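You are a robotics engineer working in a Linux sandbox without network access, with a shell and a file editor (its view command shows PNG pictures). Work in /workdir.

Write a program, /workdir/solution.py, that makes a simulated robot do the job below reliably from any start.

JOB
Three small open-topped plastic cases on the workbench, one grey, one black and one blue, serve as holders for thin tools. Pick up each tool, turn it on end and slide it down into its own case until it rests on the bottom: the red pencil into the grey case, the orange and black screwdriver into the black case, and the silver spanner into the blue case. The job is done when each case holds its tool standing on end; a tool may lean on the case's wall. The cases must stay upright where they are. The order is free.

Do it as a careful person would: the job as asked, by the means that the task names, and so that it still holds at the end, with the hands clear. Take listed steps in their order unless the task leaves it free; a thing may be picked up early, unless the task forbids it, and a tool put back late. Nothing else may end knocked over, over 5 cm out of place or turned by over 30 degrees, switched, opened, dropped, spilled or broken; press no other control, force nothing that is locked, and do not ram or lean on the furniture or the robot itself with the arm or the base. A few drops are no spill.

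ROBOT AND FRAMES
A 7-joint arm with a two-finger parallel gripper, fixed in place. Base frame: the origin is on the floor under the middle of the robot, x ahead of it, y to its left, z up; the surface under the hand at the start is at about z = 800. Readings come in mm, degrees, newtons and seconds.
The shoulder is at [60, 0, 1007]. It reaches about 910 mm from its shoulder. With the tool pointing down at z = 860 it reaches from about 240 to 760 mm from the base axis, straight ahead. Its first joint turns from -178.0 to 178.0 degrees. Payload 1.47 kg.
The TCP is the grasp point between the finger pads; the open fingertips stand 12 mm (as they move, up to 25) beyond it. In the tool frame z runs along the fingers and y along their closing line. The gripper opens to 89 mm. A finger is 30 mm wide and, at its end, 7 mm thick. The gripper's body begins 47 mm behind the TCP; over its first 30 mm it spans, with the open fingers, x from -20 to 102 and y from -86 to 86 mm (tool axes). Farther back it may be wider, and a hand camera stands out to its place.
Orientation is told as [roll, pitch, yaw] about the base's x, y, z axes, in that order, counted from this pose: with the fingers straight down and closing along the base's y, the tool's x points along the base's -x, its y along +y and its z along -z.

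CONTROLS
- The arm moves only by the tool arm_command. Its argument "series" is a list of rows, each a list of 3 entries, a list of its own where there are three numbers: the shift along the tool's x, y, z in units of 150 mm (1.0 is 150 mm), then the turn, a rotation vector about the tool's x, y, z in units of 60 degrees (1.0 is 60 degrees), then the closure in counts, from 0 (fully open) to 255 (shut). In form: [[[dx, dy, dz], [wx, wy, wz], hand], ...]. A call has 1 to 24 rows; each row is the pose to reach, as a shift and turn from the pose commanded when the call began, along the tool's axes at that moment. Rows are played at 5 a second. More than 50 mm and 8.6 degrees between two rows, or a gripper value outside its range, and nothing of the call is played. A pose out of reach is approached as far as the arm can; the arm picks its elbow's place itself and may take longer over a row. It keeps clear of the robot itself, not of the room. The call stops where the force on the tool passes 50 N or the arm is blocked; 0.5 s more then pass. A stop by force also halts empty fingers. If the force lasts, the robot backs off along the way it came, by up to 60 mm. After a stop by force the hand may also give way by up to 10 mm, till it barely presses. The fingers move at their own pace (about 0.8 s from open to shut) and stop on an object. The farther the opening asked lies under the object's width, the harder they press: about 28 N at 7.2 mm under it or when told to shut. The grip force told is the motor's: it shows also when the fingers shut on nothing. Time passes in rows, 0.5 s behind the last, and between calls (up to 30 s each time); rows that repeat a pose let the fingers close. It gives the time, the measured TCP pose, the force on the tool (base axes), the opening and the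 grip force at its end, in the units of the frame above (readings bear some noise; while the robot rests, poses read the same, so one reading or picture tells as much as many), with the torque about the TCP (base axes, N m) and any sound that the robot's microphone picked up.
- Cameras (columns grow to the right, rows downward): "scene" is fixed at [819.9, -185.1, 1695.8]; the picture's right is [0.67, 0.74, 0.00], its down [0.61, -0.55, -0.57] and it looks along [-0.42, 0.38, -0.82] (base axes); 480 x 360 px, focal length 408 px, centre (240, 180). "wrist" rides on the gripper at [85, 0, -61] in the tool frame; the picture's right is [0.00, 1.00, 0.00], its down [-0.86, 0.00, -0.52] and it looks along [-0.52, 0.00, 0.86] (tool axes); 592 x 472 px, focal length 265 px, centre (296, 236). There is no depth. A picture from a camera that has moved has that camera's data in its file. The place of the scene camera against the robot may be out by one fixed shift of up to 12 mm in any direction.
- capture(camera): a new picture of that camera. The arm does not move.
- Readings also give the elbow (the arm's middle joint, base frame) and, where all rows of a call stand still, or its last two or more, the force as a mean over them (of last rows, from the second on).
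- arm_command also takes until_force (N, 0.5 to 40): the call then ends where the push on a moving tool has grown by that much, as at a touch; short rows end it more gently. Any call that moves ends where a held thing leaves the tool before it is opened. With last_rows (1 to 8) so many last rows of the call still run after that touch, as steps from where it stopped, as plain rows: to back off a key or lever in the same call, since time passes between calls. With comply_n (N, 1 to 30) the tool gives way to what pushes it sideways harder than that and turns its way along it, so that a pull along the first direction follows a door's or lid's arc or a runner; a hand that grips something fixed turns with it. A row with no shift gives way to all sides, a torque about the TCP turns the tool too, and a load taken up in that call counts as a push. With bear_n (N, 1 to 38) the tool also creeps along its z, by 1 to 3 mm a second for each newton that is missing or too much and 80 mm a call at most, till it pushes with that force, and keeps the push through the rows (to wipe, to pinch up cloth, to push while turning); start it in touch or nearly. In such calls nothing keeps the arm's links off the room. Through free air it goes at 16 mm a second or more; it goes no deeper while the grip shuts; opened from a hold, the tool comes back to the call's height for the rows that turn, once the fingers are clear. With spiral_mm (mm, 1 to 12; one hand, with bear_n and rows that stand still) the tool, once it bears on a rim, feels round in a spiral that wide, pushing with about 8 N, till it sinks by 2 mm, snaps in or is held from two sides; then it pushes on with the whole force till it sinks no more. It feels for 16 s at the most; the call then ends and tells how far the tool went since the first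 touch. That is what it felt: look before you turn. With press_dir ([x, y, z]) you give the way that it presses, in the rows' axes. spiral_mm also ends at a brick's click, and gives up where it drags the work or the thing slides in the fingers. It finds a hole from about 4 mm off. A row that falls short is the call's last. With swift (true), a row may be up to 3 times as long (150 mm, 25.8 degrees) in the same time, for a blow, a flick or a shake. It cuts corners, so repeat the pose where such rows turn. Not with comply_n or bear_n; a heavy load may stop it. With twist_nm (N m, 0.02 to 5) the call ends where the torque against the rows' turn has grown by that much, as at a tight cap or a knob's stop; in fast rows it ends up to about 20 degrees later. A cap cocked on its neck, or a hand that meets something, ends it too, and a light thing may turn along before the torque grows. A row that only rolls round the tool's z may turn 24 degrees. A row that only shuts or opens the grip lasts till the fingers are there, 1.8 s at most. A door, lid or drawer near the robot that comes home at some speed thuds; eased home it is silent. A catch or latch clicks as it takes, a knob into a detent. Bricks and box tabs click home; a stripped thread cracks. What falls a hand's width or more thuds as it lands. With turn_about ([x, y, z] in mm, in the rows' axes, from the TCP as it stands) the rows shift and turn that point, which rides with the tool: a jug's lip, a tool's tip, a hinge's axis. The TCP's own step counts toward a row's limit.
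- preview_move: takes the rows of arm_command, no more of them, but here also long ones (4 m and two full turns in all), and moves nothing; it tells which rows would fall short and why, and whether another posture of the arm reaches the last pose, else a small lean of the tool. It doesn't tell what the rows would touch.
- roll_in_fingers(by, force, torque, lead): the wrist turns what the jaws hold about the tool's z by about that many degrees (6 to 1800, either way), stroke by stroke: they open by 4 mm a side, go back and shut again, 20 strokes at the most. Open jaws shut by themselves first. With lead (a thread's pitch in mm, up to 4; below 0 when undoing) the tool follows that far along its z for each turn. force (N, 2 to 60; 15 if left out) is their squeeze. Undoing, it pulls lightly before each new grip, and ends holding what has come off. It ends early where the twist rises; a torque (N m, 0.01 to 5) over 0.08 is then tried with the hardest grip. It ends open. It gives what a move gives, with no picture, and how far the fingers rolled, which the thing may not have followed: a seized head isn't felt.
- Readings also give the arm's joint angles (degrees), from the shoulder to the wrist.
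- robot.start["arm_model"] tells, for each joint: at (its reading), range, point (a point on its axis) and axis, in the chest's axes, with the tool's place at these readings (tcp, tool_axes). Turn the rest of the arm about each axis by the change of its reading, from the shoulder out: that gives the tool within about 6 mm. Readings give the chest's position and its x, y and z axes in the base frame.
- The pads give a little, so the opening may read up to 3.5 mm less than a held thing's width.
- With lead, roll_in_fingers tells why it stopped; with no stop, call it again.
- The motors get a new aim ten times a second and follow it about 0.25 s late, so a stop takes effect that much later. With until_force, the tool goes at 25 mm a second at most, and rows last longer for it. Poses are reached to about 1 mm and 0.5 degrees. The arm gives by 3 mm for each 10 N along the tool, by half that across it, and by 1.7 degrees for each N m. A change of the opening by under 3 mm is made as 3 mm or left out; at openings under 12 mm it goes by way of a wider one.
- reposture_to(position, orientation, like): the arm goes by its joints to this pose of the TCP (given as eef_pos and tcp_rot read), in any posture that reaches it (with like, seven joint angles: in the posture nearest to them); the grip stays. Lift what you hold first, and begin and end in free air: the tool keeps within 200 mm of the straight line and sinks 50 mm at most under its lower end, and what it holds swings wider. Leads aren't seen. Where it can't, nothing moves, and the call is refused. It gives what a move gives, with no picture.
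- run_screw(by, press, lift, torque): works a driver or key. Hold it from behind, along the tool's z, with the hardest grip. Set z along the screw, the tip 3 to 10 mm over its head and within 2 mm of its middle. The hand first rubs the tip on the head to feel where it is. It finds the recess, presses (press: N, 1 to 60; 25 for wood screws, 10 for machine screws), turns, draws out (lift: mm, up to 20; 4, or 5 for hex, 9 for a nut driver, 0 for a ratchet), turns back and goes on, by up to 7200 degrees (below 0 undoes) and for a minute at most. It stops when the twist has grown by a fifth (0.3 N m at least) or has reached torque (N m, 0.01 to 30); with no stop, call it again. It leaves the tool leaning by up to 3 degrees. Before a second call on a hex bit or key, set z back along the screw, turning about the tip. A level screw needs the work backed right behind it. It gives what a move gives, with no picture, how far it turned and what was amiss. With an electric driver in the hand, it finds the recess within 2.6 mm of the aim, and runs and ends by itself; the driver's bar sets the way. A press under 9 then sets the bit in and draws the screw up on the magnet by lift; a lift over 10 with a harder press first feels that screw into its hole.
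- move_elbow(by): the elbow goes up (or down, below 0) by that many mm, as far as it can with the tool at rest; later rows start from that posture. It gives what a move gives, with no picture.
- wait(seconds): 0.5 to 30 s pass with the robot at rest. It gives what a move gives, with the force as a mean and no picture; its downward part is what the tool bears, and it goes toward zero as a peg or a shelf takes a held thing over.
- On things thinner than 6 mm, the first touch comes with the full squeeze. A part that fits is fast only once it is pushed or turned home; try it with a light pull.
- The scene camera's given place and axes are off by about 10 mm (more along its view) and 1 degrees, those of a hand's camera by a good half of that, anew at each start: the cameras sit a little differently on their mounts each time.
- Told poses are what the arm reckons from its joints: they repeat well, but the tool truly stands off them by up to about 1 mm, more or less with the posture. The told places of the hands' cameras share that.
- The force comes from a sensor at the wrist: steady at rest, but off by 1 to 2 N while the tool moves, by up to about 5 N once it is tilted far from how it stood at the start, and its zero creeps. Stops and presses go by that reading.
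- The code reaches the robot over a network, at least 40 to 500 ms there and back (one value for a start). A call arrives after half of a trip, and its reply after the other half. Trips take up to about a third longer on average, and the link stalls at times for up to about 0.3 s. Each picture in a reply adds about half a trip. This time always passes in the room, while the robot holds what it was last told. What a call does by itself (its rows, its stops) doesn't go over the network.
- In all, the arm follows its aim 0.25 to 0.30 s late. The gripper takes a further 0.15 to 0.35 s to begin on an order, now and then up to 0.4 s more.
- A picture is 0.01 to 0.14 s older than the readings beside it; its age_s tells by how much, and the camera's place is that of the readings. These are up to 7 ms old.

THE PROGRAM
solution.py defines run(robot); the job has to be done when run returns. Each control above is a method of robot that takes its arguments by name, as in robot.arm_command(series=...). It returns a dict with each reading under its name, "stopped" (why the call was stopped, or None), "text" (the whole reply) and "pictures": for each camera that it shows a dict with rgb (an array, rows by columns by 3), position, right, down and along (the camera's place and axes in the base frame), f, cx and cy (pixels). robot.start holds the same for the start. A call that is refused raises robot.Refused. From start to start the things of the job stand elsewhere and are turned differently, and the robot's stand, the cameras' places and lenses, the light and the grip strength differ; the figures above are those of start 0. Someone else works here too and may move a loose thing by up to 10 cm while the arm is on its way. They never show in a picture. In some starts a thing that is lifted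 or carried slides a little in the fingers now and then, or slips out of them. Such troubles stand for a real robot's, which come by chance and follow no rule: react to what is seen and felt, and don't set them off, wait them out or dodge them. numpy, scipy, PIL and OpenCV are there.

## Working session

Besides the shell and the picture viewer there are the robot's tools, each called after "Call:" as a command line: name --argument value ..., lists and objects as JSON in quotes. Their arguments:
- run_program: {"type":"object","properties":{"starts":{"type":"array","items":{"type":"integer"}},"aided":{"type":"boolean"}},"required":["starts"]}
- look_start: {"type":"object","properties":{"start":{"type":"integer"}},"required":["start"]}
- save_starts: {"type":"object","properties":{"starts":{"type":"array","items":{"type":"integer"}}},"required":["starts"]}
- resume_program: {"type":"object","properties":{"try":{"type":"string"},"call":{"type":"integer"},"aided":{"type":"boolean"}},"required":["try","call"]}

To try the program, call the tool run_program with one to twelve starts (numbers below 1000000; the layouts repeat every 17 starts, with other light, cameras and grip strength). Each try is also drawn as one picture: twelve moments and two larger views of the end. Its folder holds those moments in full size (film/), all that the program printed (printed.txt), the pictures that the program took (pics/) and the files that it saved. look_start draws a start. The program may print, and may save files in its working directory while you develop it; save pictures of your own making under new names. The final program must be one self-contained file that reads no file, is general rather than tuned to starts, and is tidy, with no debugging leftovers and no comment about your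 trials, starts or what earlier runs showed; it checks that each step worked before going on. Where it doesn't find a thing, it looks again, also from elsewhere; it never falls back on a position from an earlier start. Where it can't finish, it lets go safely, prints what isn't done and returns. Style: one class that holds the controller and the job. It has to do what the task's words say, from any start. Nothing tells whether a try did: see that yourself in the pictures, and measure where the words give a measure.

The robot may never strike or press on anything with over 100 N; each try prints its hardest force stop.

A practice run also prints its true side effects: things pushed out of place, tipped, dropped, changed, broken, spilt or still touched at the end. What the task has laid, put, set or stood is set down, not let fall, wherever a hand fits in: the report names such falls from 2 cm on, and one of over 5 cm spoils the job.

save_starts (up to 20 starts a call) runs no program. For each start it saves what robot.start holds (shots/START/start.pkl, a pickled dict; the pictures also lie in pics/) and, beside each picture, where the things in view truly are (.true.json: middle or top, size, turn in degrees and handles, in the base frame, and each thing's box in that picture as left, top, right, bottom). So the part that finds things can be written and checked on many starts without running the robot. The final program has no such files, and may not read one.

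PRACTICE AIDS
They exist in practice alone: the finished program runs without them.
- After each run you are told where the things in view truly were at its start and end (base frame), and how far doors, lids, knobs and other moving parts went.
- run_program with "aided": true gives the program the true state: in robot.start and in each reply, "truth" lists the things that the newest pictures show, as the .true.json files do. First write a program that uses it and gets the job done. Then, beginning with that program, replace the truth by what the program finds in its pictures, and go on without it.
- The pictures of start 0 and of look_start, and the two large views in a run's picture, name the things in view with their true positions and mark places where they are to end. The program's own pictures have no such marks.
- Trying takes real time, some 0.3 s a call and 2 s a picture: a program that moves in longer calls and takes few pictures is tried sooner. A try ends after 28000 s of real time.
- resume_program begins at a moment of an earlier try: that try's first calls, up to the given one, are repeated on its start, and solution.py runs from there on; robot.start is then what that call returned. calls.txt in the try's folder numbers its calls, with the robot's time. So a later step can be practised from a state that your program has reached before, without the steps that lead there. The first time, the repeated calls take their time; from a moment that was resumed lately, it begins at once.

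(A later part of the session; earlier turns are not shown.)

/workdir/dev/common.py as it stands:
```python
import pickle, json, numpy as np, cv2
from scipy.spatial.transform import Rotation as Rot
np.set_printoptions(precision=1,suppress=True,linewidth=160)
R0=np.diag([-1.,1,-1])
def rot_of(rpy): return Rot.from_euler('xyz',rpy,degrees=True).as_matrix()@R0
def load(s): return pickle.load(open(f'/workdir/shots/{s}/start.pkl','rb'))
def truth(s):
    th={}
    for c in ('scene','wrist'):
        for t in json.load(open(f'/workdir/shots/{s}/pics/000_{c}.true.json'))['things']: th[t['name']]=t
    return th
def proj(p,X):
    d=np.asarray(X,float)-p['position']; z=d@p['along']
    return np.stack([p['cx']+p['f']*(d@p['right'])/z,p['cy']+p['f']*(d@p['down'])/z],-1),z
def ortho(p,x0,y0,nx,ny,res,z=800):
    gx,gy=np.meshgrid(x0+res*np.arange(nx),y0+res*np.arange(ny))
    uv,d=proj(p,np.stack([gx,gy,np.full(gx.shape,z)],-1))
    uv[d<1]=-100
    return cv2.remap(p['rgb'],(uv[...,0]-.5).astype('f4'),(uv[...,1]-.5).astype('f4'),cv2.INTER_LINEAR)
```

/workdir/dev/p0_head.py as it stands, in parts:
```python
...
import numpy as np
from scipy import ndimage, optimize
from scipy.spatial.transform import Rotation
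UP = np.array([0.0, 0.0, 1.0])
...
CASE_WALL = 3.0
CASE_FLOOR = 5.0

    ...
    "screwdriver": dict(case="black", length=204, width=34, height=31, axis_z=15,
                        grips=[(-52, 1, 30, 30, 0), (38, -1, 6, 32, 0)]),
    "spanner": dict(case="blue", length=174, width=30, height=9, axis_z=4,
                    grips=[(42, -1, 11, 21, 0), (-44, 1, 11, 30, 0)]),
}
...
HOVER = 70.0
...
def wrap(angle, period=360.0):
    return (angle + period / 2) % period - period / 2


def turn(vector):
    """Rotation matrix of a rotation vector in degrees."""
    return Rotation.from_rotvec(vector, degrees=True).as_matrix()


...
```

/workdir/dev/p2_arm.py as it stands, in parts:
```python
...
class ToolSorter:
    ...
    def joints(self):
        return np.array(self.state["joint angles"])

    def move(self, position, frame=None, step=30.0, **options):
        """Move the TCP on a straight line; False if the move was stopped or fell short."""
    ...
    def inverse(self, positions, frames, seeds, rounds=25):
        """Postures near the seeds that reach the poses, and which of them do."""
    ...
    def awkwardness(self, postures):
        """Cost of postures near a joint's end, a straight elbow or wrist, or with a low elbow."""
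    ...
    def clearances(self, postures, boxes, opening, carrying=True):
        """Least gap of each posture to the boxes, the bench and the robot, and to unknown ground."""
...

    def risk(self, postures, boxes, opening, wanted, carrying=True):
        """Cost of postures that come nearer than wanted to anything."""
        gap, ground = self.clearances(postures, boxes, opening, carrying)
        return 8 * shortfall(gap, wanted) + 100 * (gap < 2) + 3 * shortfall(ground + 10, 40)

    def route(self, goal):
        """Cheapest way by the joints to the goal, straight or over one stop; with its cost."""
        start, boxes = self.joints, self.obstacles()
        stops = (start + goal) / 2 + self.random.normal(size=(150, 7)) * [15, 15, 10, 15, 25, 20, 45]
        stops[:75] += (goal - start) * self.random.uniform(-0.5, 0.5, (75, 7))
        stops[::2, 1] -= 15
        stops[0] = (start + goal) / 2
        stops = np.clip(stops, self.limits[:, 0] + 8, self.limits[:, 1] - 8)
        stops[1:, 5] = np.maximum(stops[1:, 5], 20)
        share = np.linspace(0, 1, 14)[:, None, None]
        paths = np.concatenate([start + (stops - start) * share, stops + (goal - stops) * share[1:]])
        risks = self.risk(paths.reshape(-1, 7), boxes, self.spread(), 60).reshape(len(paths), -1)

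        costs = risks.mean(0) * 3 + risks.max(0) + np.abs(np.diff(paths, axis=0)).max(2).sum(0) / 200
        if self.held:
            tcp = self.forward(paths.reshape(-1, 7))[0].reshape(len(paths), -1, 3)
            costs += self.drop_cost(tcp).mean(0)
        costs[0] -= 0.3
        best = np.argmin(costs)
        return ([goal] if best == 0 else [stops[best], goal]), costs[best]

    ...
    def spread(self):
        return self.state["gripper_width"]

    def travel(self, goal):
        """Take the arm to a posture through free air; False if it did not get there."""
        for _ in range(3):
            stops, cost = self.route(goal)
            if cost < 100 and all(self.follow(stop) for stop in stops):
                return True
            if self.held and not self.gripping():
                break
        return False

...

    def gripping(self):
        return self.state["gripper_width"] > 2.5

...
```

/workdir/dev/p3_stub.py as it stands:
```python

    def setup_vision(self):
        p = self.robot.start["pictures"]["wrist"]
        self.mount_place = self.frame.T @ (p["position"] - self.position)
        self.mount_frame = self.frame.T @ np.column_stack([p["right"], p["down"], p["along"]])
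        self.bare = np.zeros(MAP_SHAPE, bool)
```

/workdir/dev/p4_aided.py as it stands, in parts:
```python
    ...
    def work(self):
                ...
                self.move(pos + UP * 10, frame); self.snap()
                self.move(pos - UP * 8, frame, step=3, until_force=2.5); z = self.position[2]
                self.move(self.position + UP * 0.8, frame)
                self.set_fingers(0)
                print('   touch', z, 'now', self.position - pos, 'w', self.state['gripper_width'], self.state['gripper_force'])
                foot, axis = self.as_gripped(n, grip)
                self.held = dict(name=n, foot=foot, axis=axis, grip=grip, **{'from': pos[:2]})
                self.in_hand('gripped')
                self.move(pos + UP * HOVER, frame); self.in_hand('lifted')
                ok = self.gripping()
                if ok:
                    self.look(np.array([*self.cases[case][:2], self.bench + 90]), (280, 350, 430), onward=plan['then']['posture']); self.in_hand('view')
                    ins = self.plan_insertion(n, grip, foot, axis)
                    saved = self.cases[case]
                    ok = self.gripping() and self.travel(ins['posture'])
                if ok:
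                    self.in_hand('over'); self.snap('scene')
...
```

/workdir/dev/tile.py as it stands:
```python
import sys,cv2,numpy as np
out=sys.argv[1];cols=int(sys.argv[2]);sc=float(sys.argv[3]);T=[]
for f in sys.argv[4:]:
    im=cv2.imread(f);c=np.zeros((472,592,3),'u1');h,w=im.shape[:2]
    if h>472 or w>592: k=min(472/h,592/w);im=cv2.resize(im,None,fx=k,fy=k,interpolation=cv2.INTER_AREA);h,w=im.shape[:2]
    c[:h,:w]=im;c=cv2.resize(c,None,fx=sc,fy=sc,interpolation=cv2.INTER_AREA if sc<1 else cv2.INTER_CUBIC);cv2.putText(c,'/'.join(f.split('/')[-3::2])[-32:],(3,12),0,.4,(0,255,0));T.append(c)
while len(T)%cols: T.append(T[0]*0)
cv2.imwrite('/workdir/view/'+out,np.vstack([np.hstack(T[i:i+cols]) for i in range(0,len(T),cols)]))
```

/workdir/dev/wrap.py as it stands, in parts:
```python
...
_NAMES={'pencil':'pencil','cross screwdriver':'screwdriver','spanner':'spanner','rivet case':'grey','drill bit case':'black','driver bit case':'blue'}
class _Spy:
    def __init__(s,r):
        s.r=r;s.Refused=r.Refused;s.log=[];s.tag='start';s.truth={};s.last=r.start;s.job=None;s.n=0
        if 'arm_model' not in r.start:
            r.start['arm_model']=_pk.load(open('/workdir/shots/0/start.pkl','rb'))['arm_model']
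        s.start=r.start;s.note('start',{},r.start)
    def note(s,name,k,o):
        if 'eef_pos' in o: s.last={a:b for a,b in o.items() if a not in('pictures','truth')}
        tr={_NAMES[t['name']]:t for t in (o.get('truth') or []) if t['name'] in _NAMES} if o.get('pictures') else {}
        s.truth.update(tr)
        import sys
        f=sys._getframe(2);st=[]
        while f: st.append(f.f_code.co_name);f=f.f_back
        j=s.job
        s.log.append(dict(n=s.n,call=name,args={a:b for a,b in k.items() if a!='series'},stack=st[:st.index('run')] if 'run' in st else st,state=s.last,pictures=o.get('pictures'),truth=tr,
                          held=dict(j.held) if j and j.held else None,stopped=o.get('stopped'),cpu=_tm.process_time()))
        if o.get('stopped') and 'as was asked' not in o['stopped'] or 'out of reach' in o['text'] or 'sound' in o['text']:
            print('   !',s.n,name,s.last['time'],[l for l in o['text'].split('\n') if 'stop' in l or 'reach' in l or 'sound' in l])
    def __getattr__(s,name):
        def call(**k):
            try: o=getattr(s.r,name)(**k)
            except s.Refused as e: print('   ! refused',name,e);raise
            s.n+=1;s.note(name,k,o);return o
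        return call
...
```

```bash
cd /workdir; head -14 runs/005_start2/printed.txt | cut -c1-160; python3 - <<'E'
import pickle
L=pickle.load(open('/workdir/runs/005_start2/log.pkl','rb'))
for e in L[118:127]+L[137:144]: print(e['n'],e['call'],e['stack'][:3],e['state']['time'],e['state']['eef_pos'],e['state']['gripper_width'],e['state']['joint angles'],round(e['cpu'],1))
E
```

```text
centre [223.9 476.1 800. ] things [360.2 484.3]
spanner (42, -1, 11, 21, 0) 0.5 19.4
   touch 824.9 now [ 0.2 -0.5  0.8] w 18.2 27.7
   gripped 22 centre in hand [-40.9  -0.8  21.9] tilt 1 w 18.2 [0.0, 0.05, 0.01]
   lifted 24 centre in hand [-41.2  -0.2  22.4] tilt 1 w 18.2 [0.1, 0.03, 0.01]
   view 27 centre in hand [-41.2   0.4  22.1] tilt 34 w 18.2 [0.1, -0.02, -0.02]
   over 30 centre in hand [-38.8  -0.9  22.6] tilt 91 w 17.5 [0.43, 0.12, 0.05]
    None
   in 33 centre in hand [-38.3  -0.5  23.2] tilt 90 w 17.5 [0.41, 0.11, 0.07]
    foot z 797.2567384933607 [0.4, 0.9, -3.0] True
   down 35 centre in hand [-35.3  -0.3  21.9] tilt 90 w 16.7 [0.46, 0.1, 0.06]
   MOVED blue [363. 530. 133.] [360. 528. 130.] 54.7 [369.1 509.9 926.5] 37
    result [373.0, 531.0, 880.0] 90 [797.0, 963.0] [361.0, 529.0, 855.0] [363. 530. 133.]
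pencil (-62, 1, 7.5, 8, 0) 8.2 73.2
118 capture ['snap', 'in_hand', 'work'] 176.0 [215.8, 357.6, 826.0] 6.1 [117.3, -1.7, -51.0, 144.3, -2.1, 36.8, -159.9] 14.8
119 arm_command ['move', 'work'] 177.9 [215.3, 358.0, 895.1] 6.1 [113.6, -13.7, -46.0, 139.6, -12.7, 50.8, -151.5] 14.8
120 capture ['snap', 'in_hand', 'work'] 177.9 [215.3, 358.0, 895.1] 6.1 [113.6, -13.7, -46.0, 139.6, -12.7, 50.8, -151.5] 14.8
121 capture ['snap', 'look', 'work'] 177.9 [215.3, 358.0, 895.1] 6.1 [113.6, -13.7, -46.0, 139.6, -12.7, 50.8, -151.5] 15.4
122 capture ['snap', 'in_hand', 'work'] 177.9 [215.3, 358.0, 895.1] 6.1 [113.6, -13.7, -46.0, 139.6, -12.7, 50.8, -151.5] 15.4
123 arm_command ['set_fingers', 'work'] 182.6 [215.5, 358.1, 894.8] 88.9 [113.5, -13.6, -45.9, 139.6, -12.9, 50.8, -151.2] 16.2
124 capture ['snap', 'work'] 182.6 [215.5, 358.1, 894.8] 88.9 [113.5, -13.6, -45.9, 139.6, -12.9, 50.8, -151.2] 16.2
125 capture ['snap', 'work'] 182.6 [215.5, 358.1, 894.8] 88.9 [113.5, -13.6, -45.9, 139.6, -12.9, 50.8, -151.2] 16.2
126 reposture_to ['hop', 'follow', '<genexpr>'] 185.4 [237.7, 405.9, 979.9] 88.9 [84.2, 0.6, -20.5, 113.0, 5.6, 74.3, -147.0] 16.6
137 capture ['snap', 'in_hand', 'work'] 198.7 [184.7, 363.0, 825.7] 5.7 [93.5, -2.4, -22.7, 145.9, -1.5, 36.0, -154.2] 17.2
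138 arm_command ['move', 'work'] 200.6 [183.7, 362.6, 895.8] 5.7 [92.1, -11.6, -20.3, 141.0, -5.7, 50.2, -150.1] 17.2
139 capture ['snap', 'in_hand', 'work'] 200.6 [183.7, 362.6, 895.8] 5.7 [92.1, -11.6, -20.3, 141.0, -5.7, 50.2, -150.1] 17.2
140 reposture_to ['hop', 'follow', '<genexpr>'] 204.0 [213.0, 349.1, 970.0] 5.7 [90.2, -23.7, -9.7, 143.5, -36.6, 57.9, -62.3] 17.6
141 reposture_to ['hop', 'follow', '<genexpr>'] 205.6 [224.8, 350.1, 998.9] 0.0 [90.8, -29.4, -12.4, 144.4, -38.7, 56.1, -44.4] 17.6
142 capture ['snap', 'look', 'work'] 205.6 [224.8, 350.1, 998.9] 0.0 [90.8, -29.4, -12.4, 144.4, -38.7, 56.1, -44.4] 17.6
143 capture ['snap', 'in_hand', 'work'] 205.6 [224.8, 350.1, 998.9] 0.0 [90.8, -29.4, -12.4, 144.4, -38.7, 56.1, -44.4] 17.6
```

View /workdir/runs/005_start2/film.png

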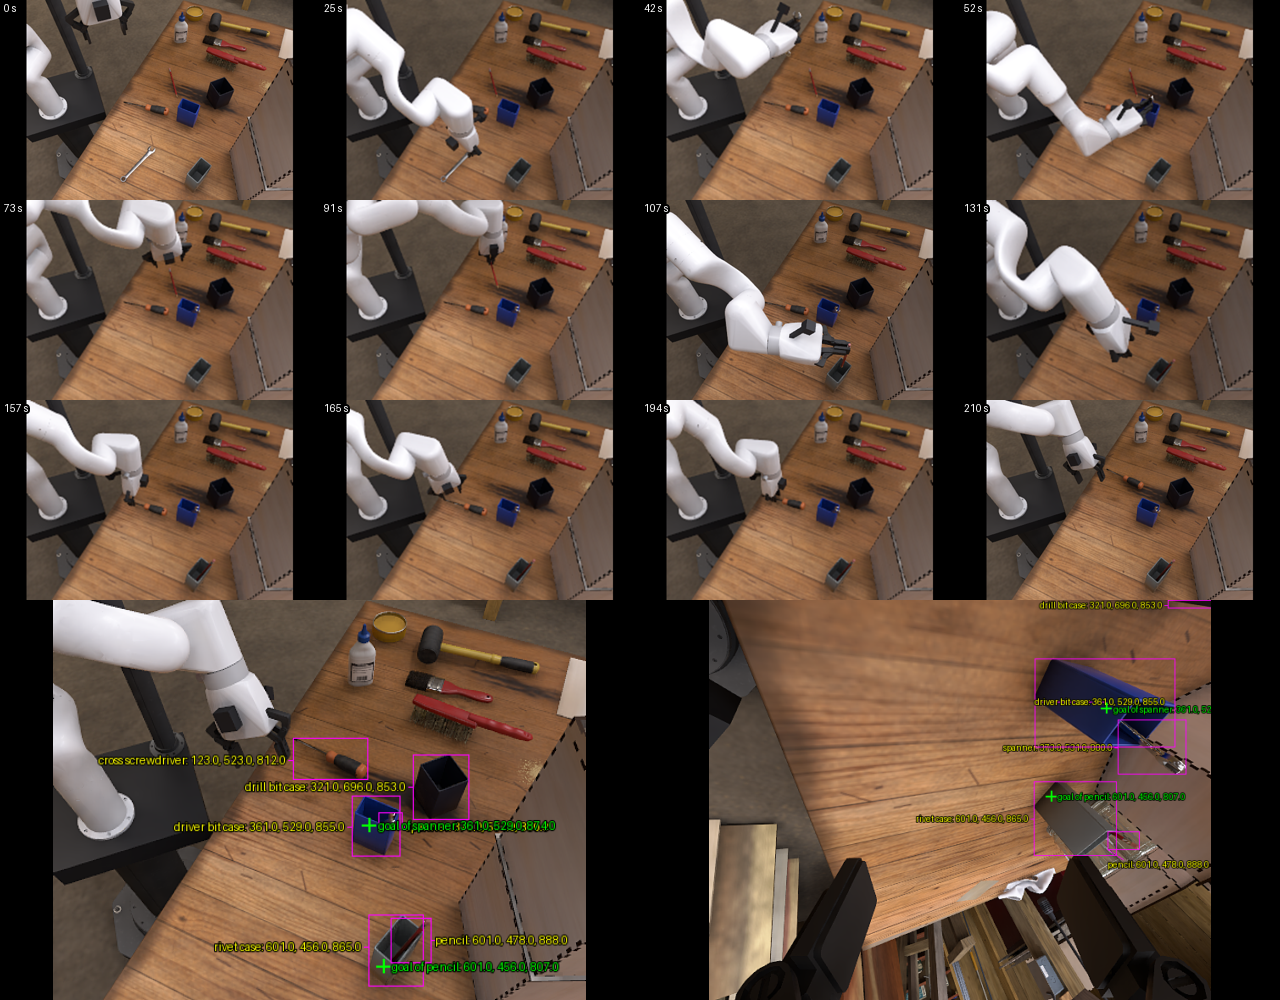

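```bash
cd /workdir/dev; cat > a5.py <<'E'
from common import *
T=[]
for run in ('005_start0','005_start2'):
  L=pickle.load(open(f'../runs/{run}/log.pkl','rb'));seen=set()
  for i,e in enumerate(L):
    if e['pictures'] and e['stack'][:2]==['snap','work'] and abs(e['state']['eef_pos'][2]-895)<3 and e['state']['gripper_width']>50:
        p=e['pictures'].get('wrist')
        if not p: continue
        n=min((k for k in e['truth'] if k in('pencil','spanner','screwdriver')),key=lambda k:np.linalg.norm(np.array(e['truth'][k]['centre'])-e['state']['eef_pos']))
        if n in seen: continue
        seen.add(n);t=e['truth'][n];a=np.radians(t['yaw']);u=np.array([np.cos(a),np.sin(a),0]);v=np.array([u[1],-u[0],0])
        S,W=np.meshgrid(np.arange(-120,120,.3),np.arange(-30,30,.3))
        uv,_=proj(p,np.array(t['centre'])+S[...,None]*u+W[...,None]*v)
        im=cv2.remap(p['rgb'],(uv[...,0]-.5).astype('f4'),(uv[...,1]-.5).astype('f4'),cv2.INTER_CUBIC)
        for s in range(-100,101,10): cv2.line(im,(int((s+120)/.3),0),(int((s+120)/.3),20 if s%50==0 else 8),(0,255,0))
        T.append(im)
while len(T)<6:T.append(T[0]*0)
cv2.imwrite('../view/t.png',np.hstack([np.vstack(T[:3]),np.vstack(T[3:])])[...,::-1])
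E
python3 a5.py
```

```text
(no output)
```

View /workdir/view/t.png

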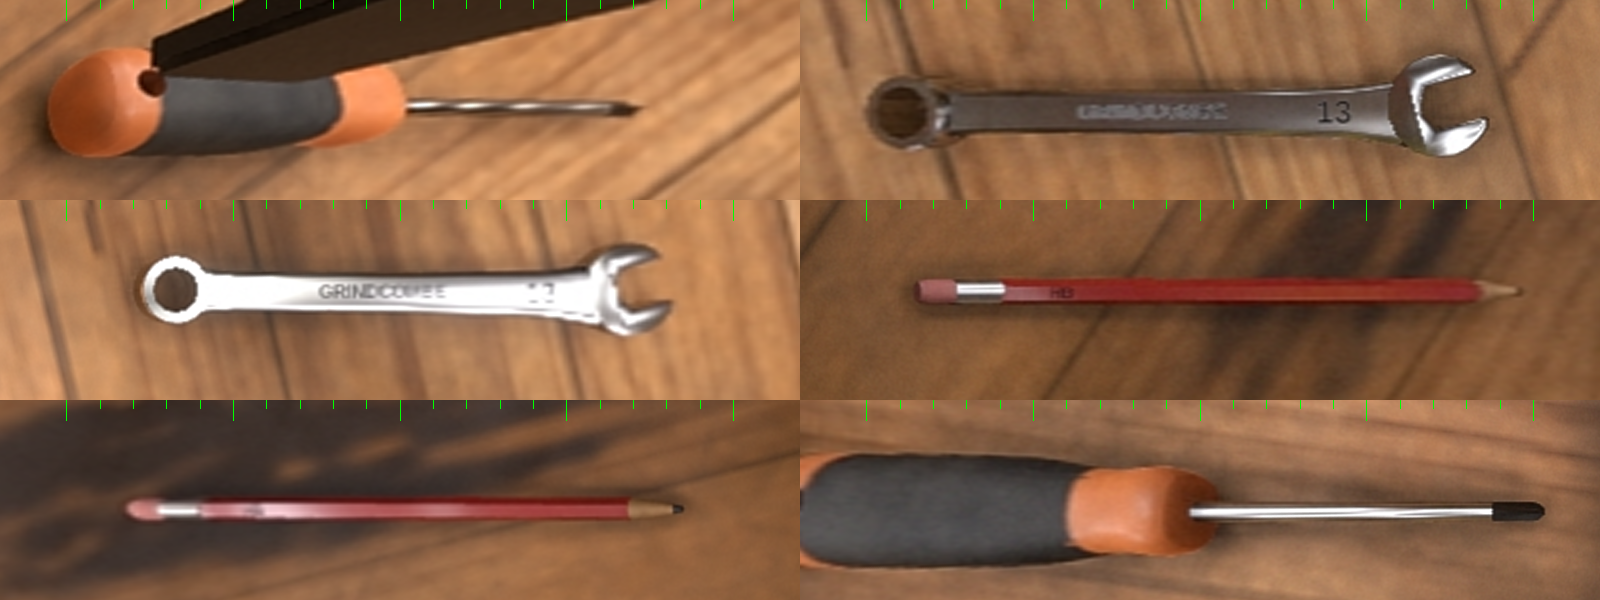

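```bash
cd /workdir; python3 - <<'E'
import re
def sub(f,a,b):
    s=open(f).read();assert a in s,a;open(f,'w').write(s.replace(a,b))
sub('dev/p0_head.py','(42, -1, 11, 21, 0), (-44, 1, 11, 30, 0)','(39, -1, 15, 22, 0), (-44, 1, 13, 30, 0)')
sub('dev/p0_head.py','CASE_FLOOR = 5.0','CASE_FLOOR = 4.0')
sub('dev/p0_head.py','(-52, 1, 30, 30, 0)','(-52, 1, 33, 8, 0)')
sub('dev/p2_arm.py','''    def risk(self, postures, boxes, opening, wanted, carrying=True):''','''    def risk(self, postures, boxes, opening, wanted, carrying=True, least=2):''')
sub('dev/p2_arm.py','100 * (gap < 2)','100 * (gap < least)')
sub('dev/p2_arm.py','''        risks = self.risk(paths.reshape(-1, 7), boxes, self.spread(), 60).reshape(len(paths), -1)
''','''        least = min(2, self.clearances(start, boxes, self.spread())[0][0] - 2)
        risks = self.risk(paths.reshape(-1, 7), boxes, self.spread(), 60, least=least).reshape(len(paths), -1)
''')
sub('dev/p2_arm.py','''    def gripping(self):''','''    def rise(self, height):
        """Lift the hand straight up by this much, or by as much of it as the arm does easily."""
        heights = np.linspace(height, 0, 9)
        postures, reached = self.inverse(self.position + heights[:, None] * UP, self.frame, [self.joints] * 9, 10)
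        easy = self.awkwardness(postures) < self.awkwardness(self.joints[None])[0] + 2
        return self.move(self.position + UP * heights[np.argmax(reached & easy)], step=20)

    def gripping(self):''')
sub('dev/p4_aided.py','self.move(pos + UP * HOVER, frame); self.in_hand','self.rise(160); self.in_hand')
sub('dev/p4_aided.py','range(3)','range(4)')
sub('dev/wrap.py','''class _Spy:''','''_out=open('dev.txt','w')
def print(*a,**k):
    import builtins;builtins.print(*a,file=_out,flush=True)
class _Spy:''')
E
cat dev/p0_head.py dev/p2_arm.py dev/p3_stub.py dev/p4_aided.py dev/wrap.py > solution.py
```

```text
(no output)
```

Call:
run_program --starts '[1,3,4,5,7,10,13,14]' --aided true

```text
start 1: the program ran to its end; ended at 171 s after 124 calls; force stops 0; side effects: none; picture: runs/006_start1/film.png
truly, at the start (base frame, mm): pencil middle [221.0, 506.0, 804.0], turned -90.0 degrees; rivet case middle [713.0, 418.0, 865.0], turned -155.0 degrees; cross screwdriver middle [503.0, 472.0, 815.0], turned 24.0 degrees; drill bit case middle [356.0, 605.0, 853.0], turned 37.0 degrees; spanner middle [590.0, 287.0, 804.0], turned 102.0 degrees; driver bit case middle [549.0, 663.0, 855.0], turned -129.0 degrees
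truly, at the end (base frame, mm): pencil middle [731.0, 404.0, 888.0], turned -38.0 degrees; rivet case middle [713.0, 418.0, 865.0], turned -155.0 degrees; cross screwdriver middle [357.0, 598.0, 905.0], turned -80.0 degrees; drill bit case middle [356.0, 605.0, 853.0], turned 37.0 degrees; spanner middle [536.0, 666.0, 879.0], turned 163.0 degrees; driver bit case middle [549.0, 663.0, 855.0], turned -130.0 degrees

start 3: the program ran to its end; ended at 271 s after 146 calls; force stops 0; side effects: none; picture: runs/006_start3/film.png
truly, at the start (base frame, mm): pencil middle [493.0, 101.0, 804.0], turned -103.0 degrees; rivet case middle [618.0, -333.0, 865.0], turned -26.0 degrees; cross screwdriver middle [379.0, 94.0, 815.0], turned -108.0 degrees; drill bit case middle [618.0, 110.0, 853.0], turned 68.0 degrees; spanner middle [338.0, -407.0, 804.0], turned -32.0 degrees; driver bit case middle [509.0, -135.0, 855.0], turned -71.0 degrees; glue bottle middle [280.0, 400.0, 887.0], turned -150.0 degrees
truly, at the end (base frame, mm): pencil middle [608.0, -329.0, 890.0], turned 164.0 degrees; rivet case middle [618.0, -333.0, 865.0], turned -26.0 degrees; cross screwdriver middle [618.0, 132.0, 904.0], turned 88.0 degrees; drill bit case middle [618.0, 110.0, 853.0], turned 68.0 degrees; spanner middle [489.0, -147.0, 888.0], turned 29.0 degrees; driver bit case middle [509.0, -136.0, 855.0], turned -70.0 degrees; hive frame middle [922.0, -7.0, 1194.0], turned -155.0 degrees; feeder jar middle [716.0, -380.0, 886.0], turned 180.0 degrees; hive frame middle [937.0, -41.0, 1194.0], turned -155.0 degrees; lower nuc lid middle [953.0, -74.0, 1056.0], turned -155.0 degrees; upper nuc box middle [953.0, -74.0, 1188.0], turned -155.0 degrees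; feeder jar middle [817.0, -328.0, 886.0], turned 180.0 degrees; hive frame middle [954.0, -74.0, 1194.0], turned -155.0 degrees

start 4: the program ran to its end; ended at 192 s after 127 calls; force stops 0; side effects: none; picture: runs/006_start4/film.png
truly, at the start (base frame, mm): pencil middle [293.0, 530.0, 804.0], turned 48.0 degrees; rivet case middle [573.0, 573.0, 865.0], turned -141.0 degrees; cross screwdriver middle [539.0, 267.0, 815.0], turned 50.0 degrees; drill bit case middle [494.0, 697.0, 853.0], turned 170.0 degrees; spanner middle [556.0, 404.0, 804.0], turned -115.0 degrees; driver bit case middle [680.0, 381.0, 855.0], turned -46.0 degrees
truly, at the end (base frame, mm): pencil middle [564.0, 567.0, 890.0], turned 33.0 degrees; rivet case middle [573.0, 573.0, 865.0], turned -141.0 degrees; cross screwdriver middle [476.0, 683.0, 890.0], turned 28.0 degrees; drill bit case middle [493.0, 697.0, 853.0], turned 170.0 degrees; spanner middle [683.0, 396.0, 879.0], turned 72.0 degrees; driver bit case middle [680.0, 384.0, 855.0], turned -47.0 degrees; feeder jar middle [846.0, 520.0, 886.0], turned -135.0 degrees; feeder jar lid middle [846.0, 520.0, 807.0], turned -135.0 degrees; feeder jar middle [880.0, 629.0, 886.0], turned -135.0 degrees

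start 5: the program ran to its end; ended at 187 s after 122 calls; force stops 0; side effects: none; picture: runs/006_start5/film.png
truly, at the start (base frame, mm): pencil middle [130.0, 648.0, 804.0], turned 22.0 degrees; rivet case middle [568.0, 388.0, 865.0], turned 158.0 degrees; cross screwdriver middle [287.0, 460.0, 815.0], turned -166.0 degrees; drill bit case middle [300.0, 815.0, 853.0], turned -25.0 degrees; spanner middle [425.0, 326.0, 804.0], turned 15.0 degrees; driver bit case middle [598.0, 625.0, 855.0], turned 75.0 degrees
truly, at the end (base frame, mm): pencil middle [568.0, 388.0, 890.0], turned 179.0 degrees; rivet case middle [568.0, 388.0, 865.0], turned 158.0 degrees; cross screwdriver middle [302.0, 798.0, 886.0], turned 109.0 degrees; drill bit case middle [300.0, 815.0, 853.0], turned -25.0 degrees; spanner middle [619.0, 608.0, 887.0], turned 138.0 degrees; driver bit case middle [599.0, 625.0, 855.0], turned 76.0 degrees; feeder jar middle [775.0, 591.0, 886.0], turned -135.0 degrees; feeder jar middle [810.0, 699.0, 886.0], turned -135.0 degrees; feeder jar lid middle [775.0, 591.0, 807.0], turned -135.0 degrees

start 7: the program ran to its end; ended at 269 s after 183 calls; force stops 0; side effects: none; picture: runs/006_start7/film.png
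truly, at the start (base frame, mm): pencil middle [409.0, 212.0, 804.0], turned 165.0 degrees; rivet case middle [647.0, -316.0, 865.0], turned -121.0 degrees; cross screwdriver middle [512.0, 31.0, 815.0], turned -88.0 degrees; drill bit case middle [692.0, -35.0, 853.0], turned -42.0 degrees; spanner middle [427.0, -323.0, 804.0], turned 42.0 degrees; driver bit case middle [592.0, 183.0, 855.0], turned 97.0 degrees
truly, at the end (base frame, mm): pencil middle [658.0, -335.0, 888.0], turned -55.0 degrees; rivet case middle [647.0, -316.0, 865.0], turned -121.0 degrees; cross screwdriver middle [683.0, -46.0, 901.0], turned 39.0 degrees; drill bit case middle [704.0, -31.0, 853.0], turned -36.0 degrees; spanner middle [653.0, 248.0, 804.0], turned -48.0 degrees; driver bit case middle [595.0, 163.0, 855.0], turned 77.0 degrees; feeder jar middle [816.0, -280.0, 886.0], turned 180.0 degrees; feeder jar middle [917.0, -228.0, 886.0], turned 180.0 degrees; feeder jar lid middle [816.0, -280.0, 807.0], turned 180.0 degrees; lower nuc lid middle [1053.0, 26.0, 1056.0], turned -155.0 degrees; upper nuc box middle [1053.0, 26.0, 1188.0], turned -155.0 degrees; feeder jar lid middle [917.0, -228.0, 807.0], turned 180.0 degrees; hive frame middle [1037.0, 59.0, 1194.0], turned -155.0 degrees; hive frame middle [1022.0, 93.0, 1194.0], turned -155.0 degrees; hive frame middle [1054.0, 26.0, 1194.0], turned -155.0 degrees; hive frame middle [1068.0, -8.0, 1194.0], turned -155.0 degrees

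start 10: the program ran to its end; ended at 208 s after 130 calls; force stops 0; side effects: none; picture: runs/006_start10/film.png
truly, at the start (base frame, mm): pencil middle [308.0, 451.0, 804.0], turned -125.0 degrees; rivet case middle [769.0, 375.0, 865.0], turned 68.0 degrees; cross screwdriver middle [343.0, 303.0, 815.0], turned 167.0 degrees; drill bit case middle [472.0, 634.0, 853.0], turned -61.0 degrees; spanner middle [556.0, 387.0, 804.0], turned -80.0 degrees; driver bit case middle [389.0, 557.0, 855.0], turned 55.0 degrees
truly, at the end (base frame, mm): pencil middle [750.0, 380.0, 888.0], turned 165.0 degrees; rivet case middle [769.0, 375.0, 865.0], turned 68.0 degrees; cross screwdriver middle [471.0, 613.0, 892.0], turned 89.0 degrees; drill bit case middle [473.0, 634.0, 853.0], turned -61.0 degrees; spanner middle [401.0, 533.0, 887.0], turned 110.0 degrees; driver bit case middle [390.0, 557.0, 855.0], turned 55.0 degrees; feeder jar middle [881.0, 415.0, 886.0], turned -135.0 degrees; feeder jar middle [916.0, 523.0, 886.0], turned -135.0 degrees; feeder jar lid middle [881.0, 415.0, 807.0], turned -135.0 degrees; feeder jar lid middle [916.0, 523.0, 807.0], turned -135.0 degrees

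start 13: the program ran to its end; ended at 174 s after 128 calls; force stops 0; side effects: none; picture: runs/006_start13/film.png
truly, at the start (base frame, mm): pencil middle [210.0, 620.0, 804.0], turned -15.0 degrees; rivet case middle [634.0, 338.0, 865.0], turned -28.0 degrees; cross screwdriver middle [412.0, 414.0, 815.0], turned -25.0 degrees; drill bit case middle [421.0, 751.0, 853.0], turned -166.0 degrees; spanner middle [482.0, 271.0, 804.0], turned -121.0 degrees; driver bit case middle [474.0, 539.0, 855.0], turned -29.0 degrees
truly, at the end (base frame, mm): rivet case middle [634.0, 338.0, 865.0], turned -27.0 degrees; cross screwdriver middle [413.0, 737.0, 896.0], turned 34.0 degrees; drill bit case middle [421.0, 751.0, 853.0], turned -167.0 degrees; spanner middle [474.0, 565.0, 887.0], turned 91.0 degrees; driver bit case middle [474.0, 540.0, 855.0], turned -29.0 degrees

start 14: the program ran to its end; ended at 181 s after 125 calls; force stops 0; side effects: none; picture: runs/006_start14/film.png
truly, at the start (base frame, mm): pencil middle [269.0, 624.0, 804.0], turned 128.0 degrees; rivet case middle [725.0, 416.0, 865.0], turned 156.0 degrees; cross screwdriver middle [276.0, 498.0, 815.0], turned -52.0 degrees; drill bit case middle [418.0, 572.0, 853.0], turned -124.0 degrees; spanner middle [487.0, 349.0, 804.0], turned 165.0 degrees; driver bit case middle [708.0, 541.0, 855.0], turned -128.0 degrees
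truly, at the end (base frame, mm): pencil middle [743.0, 431.0, 888.0], turned -137.0 degrees; rivet case middle [725.0, 417.0, 865.0], turned 156.0 degrees; cross screwdriver middle [411.0, 569.0, 905.0], turned -163.0 degrees; drill bit case middle [417.0, 572.0, 853.0], turned -124.0 degrees; spanner middle [698.0, 565.0, 887.0], turned 116.0 degrees; driver bit case middle [708.0, 542.0, 855.0], turned -127.0 degrees; hand brush middle [247.0, 926.0, 839.0], turned -141.0 degrees
```

```bash
cd /workdir; cat > dev/summ1.py <<'E'
import sys,re
for d in sys.argv[1:]:
    print('==',d.split('_')[-1]);cur=''
    for l in open(d+'/dev.txt'):
        l=re.sub(r' +',' ',l.strip())
        m=re.match(r'(\w+) \d+ centre in hand \[ ?(\S+) (\S+) (\S+) ?\] tilt (\d+) w (\S+)',l)
        if m: cur+=' %s(%.0f,%.0f%s)'%(m[1][0],float(m[2]),float(m[4]),' t'+m[5] if m[1]=='over' else '');continue
        if l.startswith(('None','centre')): continue
        if l.startswith('touch'): cur+=' w'+l.split()[-2];continue
        if l.startswith('foot'): cur+=' F%.0f'%float(l.split()[2]);continue
        if l.startswith('result'): cur+=' tilt'+l.split()[4];continue
        if l.split()[0] in('pencil','spanner','screwdriver'):
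            if cur: print(cur)
            cur=l[:4]+l.split('(')[1][:7];continue
        cur+='\n    '+l[:130]
    print(cur)
E
python3 dev/summ1.py runs/006_start*
```

```text
== start1
span39, -1, w18.0 g(-40,22) l(-39,23) v(-39,24) o(-38,24 t92) i(-39,24) F804 d(-39,24) tilt60
penc62, -1, w7.6 g(-62,22) l(-61,22) v(-61,22) o(-61,22 t90) i(-62,22) F804 d(-62,22) tilt79
scre38, -1, w6.1 g(-38,11) l(-37,11) v(-38,11) o(-38,10 t90) i(-38,10) F804 d(-38,10) tilt93
== start10
scre-52, 1, w33.2 g(-52,10) l(-52,9) v(-53,9) o(-53,8 t90) i(-53,9) F805 d(-53,9) tilt116
span-44, 1, w13.2 g(-45,22) l(-44,22) v(-44,22) o(-44,23 t91) i(-45,22) F805 d(-45,22) tilt94
penc62, -1, w7.2 g(-63,22) l(-62,22) v(-63,22) o(-63,23 t90) i(-62,23) F805 d(-63,23) tilt103
== start13
scre-52, 1,
    MOVED screwdriver [412. 414. -25.] [407. 483. -20.] 23.0 [365.3 435.6 894.2] 14
    MOVED screwdriver [407. 483. -20.] [394. 483. -17.] 27.2 [419.4 410.8 972.2] 17
scre-52, 1, w33.7 g(-52,17) l(-52,17) v(-53,18) o(-53,17 t83) i(-53,17) F805 d(-53,17) tilt60
penc62, -1, w7.7 g(-62,22) l(-62,22) v(-62,21) o(-62,22 t90) i(-62,22) F804 d(-62,22) tilt90
span39, -1, w18.0 g(-39,22) l(-39,22) v(-40,22) o(-39,23 t91) i(-39,23) F804 d(-39,22) tilt90
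== start14
span39, -1, w18.0 g(-39,22) l(-39,23) v(-38,22) o(-38,23 t90) i(-38,23) F803 d(-38,23) tilt90
penc-62, 1, w7.5 g(-62,23) l(-62,22) v(-62,23) o(-63,24 t90) i(-62,23) F804 d(-62,23) tilt78
scre38, -1, w6.1 g(-38,11) l(-38,11) v(-37,11) o(-38,11 t90) i(-39,11) F804 d(-38,11) tilt93
== start3
penc62, -1, w7.8 g(-62,22) l(-62,22) v(-61,22) o(-61,22 t90) i(-62,22) F804 d(-62,22) tilt96
scre38, -1,
    MOVED screwdriver [ 379. 94. -108.] [474. 83. -98.] 121.1 [367.7 57.6 835.9] 60 w0.0 g(-57,11) l(-58,170)
    LOST 131.1 [366.8 56.9 985.9]
scre38, -1, w5.9 g(-38,10) l(-38,11) v(-38,11) o(-38,11 t91) i(-38,11) F804 d(-38,11) tilt91
span-44, 1, w13.3 g(-44,22) l(-44,22) v(-44,23) o(-44,22 t91) i(-44,22) F804 d(-44,21) tilt89
== start4
scre-52, 1, w33.1 g(-51,10) l(-52,10) v(-51,10) o(-52,11 t90) i(-51,11) F803 d(-51,10) tilt116
penc-62, 1, w7.6 g(-62,22) l(-62,22) v(-62,21) o(-61,22 t90) i(-61,22) F803 d(-61,21) tilt95
span39, -1, w18.4 g(-40,22) l(-39,22) v(-39,23) o(-40,24 t91) i(-39,24) F804 d(-39,24)
    MOVED blue [680. 381. -45.] [680. 384. -47.] 183.9 [583.5 390.5 959.9] 122 tilt91
== start5
penc62, -1, w7.7 g(-62,22) l(-62,22) v(-62,22) o(-62,23 t90) i(-62,22) F804 d(-62,22) tilt90
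scre-52, 1, w33.2 g(-53,10) l(-53,9) v(-53,9) o(-53,9 t90) i(-54,9) F805 d(-53,10) tilt117
span-44, 1, w13.3 g(-43,22) l(-44,22) v(-43,21) o(-43,22 t91) i(-43,22) F803 d(-43,22) tilt85
== start7
span39, -1, w18.0 g(-40,22)
    ! 22 arm_command 35.9 ['stopped in row 4: the held thing left the tool; the commanded pose is now the measured one'] l(-36,90)
    LOST 35.9 [ 455.8 -297.2 894.3]
span39, -1,
    MOVED spanner [ 428. -321. 44.] [ 370. -300. 42.] 50.0 [ 456.1 -292.7 834.9] 34 w0.0 g(-66,21) l(-67,181)
    LOST 58.1 [ 455.7 -293.7 985. ]
span39, -1, w18.0 g(-39,22) l(-29,52) v(-30,52) o(-29,51 t124) i(-29,51) F800
    MOVED blue [592. 183. 97.] [594. 176. 92.] 99.5 [587.8 161.5 926.4] 70 d(-29,52)
    MOVED blue [594. 176. 92.] [591. 173. 87.] 101.7 [587.9 161.4 926.8] 72
    MOVED blue [591. 173. 87.] [595. 163. 77.] 104.7 [573.5 87.8 956.9] 74 tilt1
penc62, -1, w7.7 g(-62,22) l(-62,22) v(-63,22) o(-63,22 t90) i(-63,23) F805 d(-63,22) tilt75
scre38, -1, w5.9 g(-38,12) l(-37,11)
    ! 138 reposture_to 204.4 ['stopped: the held thing left the tool; the commanded pose is now the measured one']
    no view [692. -35. 890.] [-21.8 -17.3 6.8 133.4 32. 38.1 -52.6]
    MOVED black [692. -35. -42.] [704. -31. -37.] 204.4 [ 543.5 -80. 1043.2] 139 v(-38,250)
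    LOST 204.4 [ 543.5 -80. 1043.2]
    MOVED screwdriver [512. 31. -88.] [659. -85. -12.] 207.4 [ 543.5 -80. 1043.2] 142
scre-52, 1, w33.2 g(-52,10) l(-52,10) v(-52,10) o(-52,10 t91) i(-52,9) F804 d(-52,10) tilt104
```

```bash
cd /workdir/dev; cat > p1a_cam.py <<'E'


# ---------------------------------------------------------------- pictures
# A view is a dict with rgb, the camera's place and axes (columns: right, down, along), its
# focal length and centre, and a mask of the pixels that the hand does not cover.

def make_view(picture):
    return dict(rgb=np.asarray(picture["rgb"]), place=np.array(picture["position"], float),
                axes=np.column_stack([picture["right"], picture["down"], picture["along"]]),
                focal=picture["f"], centre=np.array([picture["cx"], picture["cy"]]) - 0.5,
                open=np.ones(np.shape(picture["rgb"])[:2], np.uint8))


def remounted(view, error):
    """The view with its camera shifted and turned on its mount by error (own axes)."""
    return dict(view, place=view["place"] + view["axes"] @ error[:3], axes=view["axes"] @ turn(error[3:6]))


def project(view, points):
    """Pixels and depths of points; what lies behind the camera lands far outside the picture."""
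    local = (points - view["place"]) @ view["axes"]
    depth = np.maximum(local[..., 2], 1e-3)
    return np.clip(view["centre"] + view["focal"] * local[..., :2] / depth[..., None], -9000, 9000), depth


def back_project(view, pixels, height):
    """Points at this height that show at the pixels."""
    rays = (np.asarray(pixels) - view["centre"]) / view["focal"]
    rays = np.concatenate([rays, np.ones_like(rays[..., :1])], -1) @ view["axes"].T
    return view["place"] + rays * (height - view["place"][2]) / np.minimum(rays[..., 2:], -1e-3)


def sample(image, pixels):
    """Values of an image at a two-dimensional array of pixels; zero outside of it."""
    return cv2.remap(image, np.float32(pixels), None, cv2.INTER_LINEAR)


def grid(origin, cell, shape, height):
    x, y = np.meshgrid(origin[0] + cell * np.arange(shape[1]), origin[1] + cell * np.arange(shape[0]))
    return np.stack([x, y, np.full(x.shape, height)], -1)


def top_view(view, points, reach=950):
    """The picture laid out on a level grid of points, and where that shows something."""
    pixels, _ = project(view, points)
    seen = sample(view["open"] * 255, pixels) == 255
    return sample(view["rgb"], pixels), seen & (np.linalg.norm(points - view["place"], axis=-1) < reach)


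def grain_features(view, height):
    """Distinct spots of the bench: their pixels, their places and their descriptors."""
    cell = max(view["place"][2] - height, 250) / view["focal"]
    origin = back_project(view, view["centre"], height)[:2] - 320 * cell
    image, seen = top_view(view, grid(origin, cell, (640, 640), height), reach=2.2 * cell * view["focal"])
    grey = np.log(cv2.cvtColor(image, cv2.COLOR_RGB2GRAY) + np.float32(10))
    grey = np.uint8(np.clip(128 + 500 * (grey - cv2.GaussianBlur(grey, (0, 0), 10)), 0, 255))
    keys, descriptors = cv2.SIFT_create(2500, contrastThreshold=0.01).detectAndCompute(
        grey, cv2.erode(np.uint8(seen), np.ones((13, 13), np.uint8)))
    places = np.array([[*(origin + cell * (np.array(k.pt) - 0.25)), height] for k in keys]).reshape(-1, 3)
    return project(view, places)[0], places, descriptors


def match_features(first, second, gate):
    """Pixels of the spots that two views share, among those that lie within gate of each other."""
    if min(len(first[1]), len(second[1])) < 2:
        return np.zeros((0, 2)), np.zeros((0, 2))
    near = np.uint8(spatial.distance.cdist(first[1], second[1]) < gate)
    pairs = [(m[0].queryIdx, m[0].trainIdx) for m in cv2.BFMatcher().knnMatch(first[2], second[2], 2, mask=near)
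             if len(m) == 2 and m[0].distance < 0.75 * m[1].distance]
    pairs = np.array(pairs, int).reshape(-1, 2)
    return first[0][pairs[:, 0]], second[0][pairs[:, 1]]


def calibrate(views, height):
    """Mounting error of the camera and height of the bench that make the views agree on it.

    Also gives the number of spots that then agree.
    """
    features = [grain_features(view, height) for view in views]
    matches = [(i, j, *match_features(features[i], features[j], 70))
               for i, j in itertools.combinations(range(len(views)), 2)]

    def mismatch(guess):
        moved = [remounted(view, guess) for view in views]
        return np.vstack([project(moved[j], back_project(moved[i], a, height + guess[6]))[0] - b
                          for i, j, a, b in matches])

    def residuals(guess):
        return np.concatenate([mismatch(guess).ravel(), guess / [8, 8, 8, 1, 1, 1, 2]])

    guess = np.zeros(7)
    for scale in (8, 2, 0.6):
        guess = optimize.least_squares(residuals, guess, loss="cauchy", f_scale=scale, x_scale=[5] * 3 + [1] * 3 + [5]).x
    return guess[:6], height + guess[6], int((np.linalg.norm(mismatch(guess), axis=1) < 1.5).sum())
E
sed -i 's/from scipy import ndimage, optimize/from scipy import ndimage, optimize, spatial/' p0_head.py
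cat > vis.py <<'E'
from common import *
import types,glob,time,sys,os
def module(*files):
    M=types.ModuleType('m');exec(compile(''.join(open('/workdir/dev/'+f).read() for f in files),'src','exec'),M.__dict__);return M
def logs(pat='00[56]*'):
    for d in sorted(glob.glob('/workdir/runs/'+pat)):
        if os.path.exists(d+'/log.pkl'): yield d.split('/')[-1],pickle.load(open(d+'/log.pkl','rb'))
def wrist(L): return [e for e in L if e['pictures'] and 'wrist' in e['pictures']]
E
cat > c1.py <<'E'
from vis import *
M=module('p0_head.py','p1a_cam.py');np.set_printoptions(precision=2);out={}
for name,L in logs():
    W=wrist(L);V=[M.make_view(e['pictures']['wrist']) for e in W]
    t=time.time();e,h,n=M.calibrate(V[:5],800.);t=time.time()-t
    more=[v for v,w in zip(V,W) if w['stack'][:2]==['snap','look'] and not w['held']]
    e2,h2,n2=M.calibrate(V[:1]+more[:10],800.)
    print(name,e,round(h,1),n,'%.1fs'%t,'| diff',e2-e,round(h2,1),n2);out[name]=e2
pickle.dump(out,open('cal.pkl','wb'))
E
OMP_NUM_THREADS=1 python3 c1.py; cd ..; python3 dev/tile.py t.png 4 0.75 $(ls runs/006_start5/pics/*wrist.png | head -8) $(ls runs/006_start7/pics/*wrist.png | head -5 | tail -4)
```

```text
005_start0 [ -0.74  -1.81 -16.77   0.08  -0.3    0.09] 800.4 3903 1.5s | diff [-0.58 -0.33 -0.36 -0.04  0.01  0.03] 801.2 14143
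005_start2 [-3.53 -1.08  2.93  0.39  0.4   0.54] 800.2 3284 1.5s | diff [ 0.01  0.14 -0.77 -0.   -0.03  0.01] 800.8 14310
006_start1 [ 4.65  0.06 -8.95 -0.61  0.14 -0.11] 799.6 2927 2.1s | diff [ 0.41  0.12 -0.42 -0.04 -0.04  0.04] 800.4 10575
006_start10 [ 0.77  1.04 -1.78  0.4  -0.23  0.19] 799.2 2817 2.1s | diff [ 0.09  0.28 -0.77  0.01 -0.02 -0.  ] 799.9 9082
006_start13 [-2.47 -4.99 10.78 -0.19 -0.21 -0.3 ] 799.2 3895 2.1s | diff [-0.31  0.44 -0.69  0.02  0.02  0.03] 799.8 14627
006_start14 [-6.52 -2.69 -1.74 -0.5  -0.14  0.05] 799.5 2071 1.4s | diff [ 1.06 -0.55 -0.65 -0.07 -0.1   0.07] 799.7 6802
006_start3 [-4.97 -1.33 -2.66  0.03 -0.08  0.21] 801.9 3712 1.5s | diff [ 0.74 -1.45  0.82 -0.05  0.07 -0.13] 800.2 11261
006_start4 [-3.3  -1.58 -1.51 -0.22 -0.13 -0.3 ] 790.1 3775 1.4s | diff [ 0.26  2.22 -4.85  0.02 -0.03  0.01] 796.0 14681
006_start5 [-3.35 -1.96 11.   -0.66  0.63 -0.61] 797.0 2817 1.4s | diff [ 0.73  0.25 -2.39  0.01 -0.06  0.04] 799.2 8661
006_start7 [-2.95 -1.14 -3.21  0.    0.01  0.08] 801.1 4342 1.4s | diff [-0.52 -0.05  0.05  0.    0.04  0.02] 801.2 12492
```

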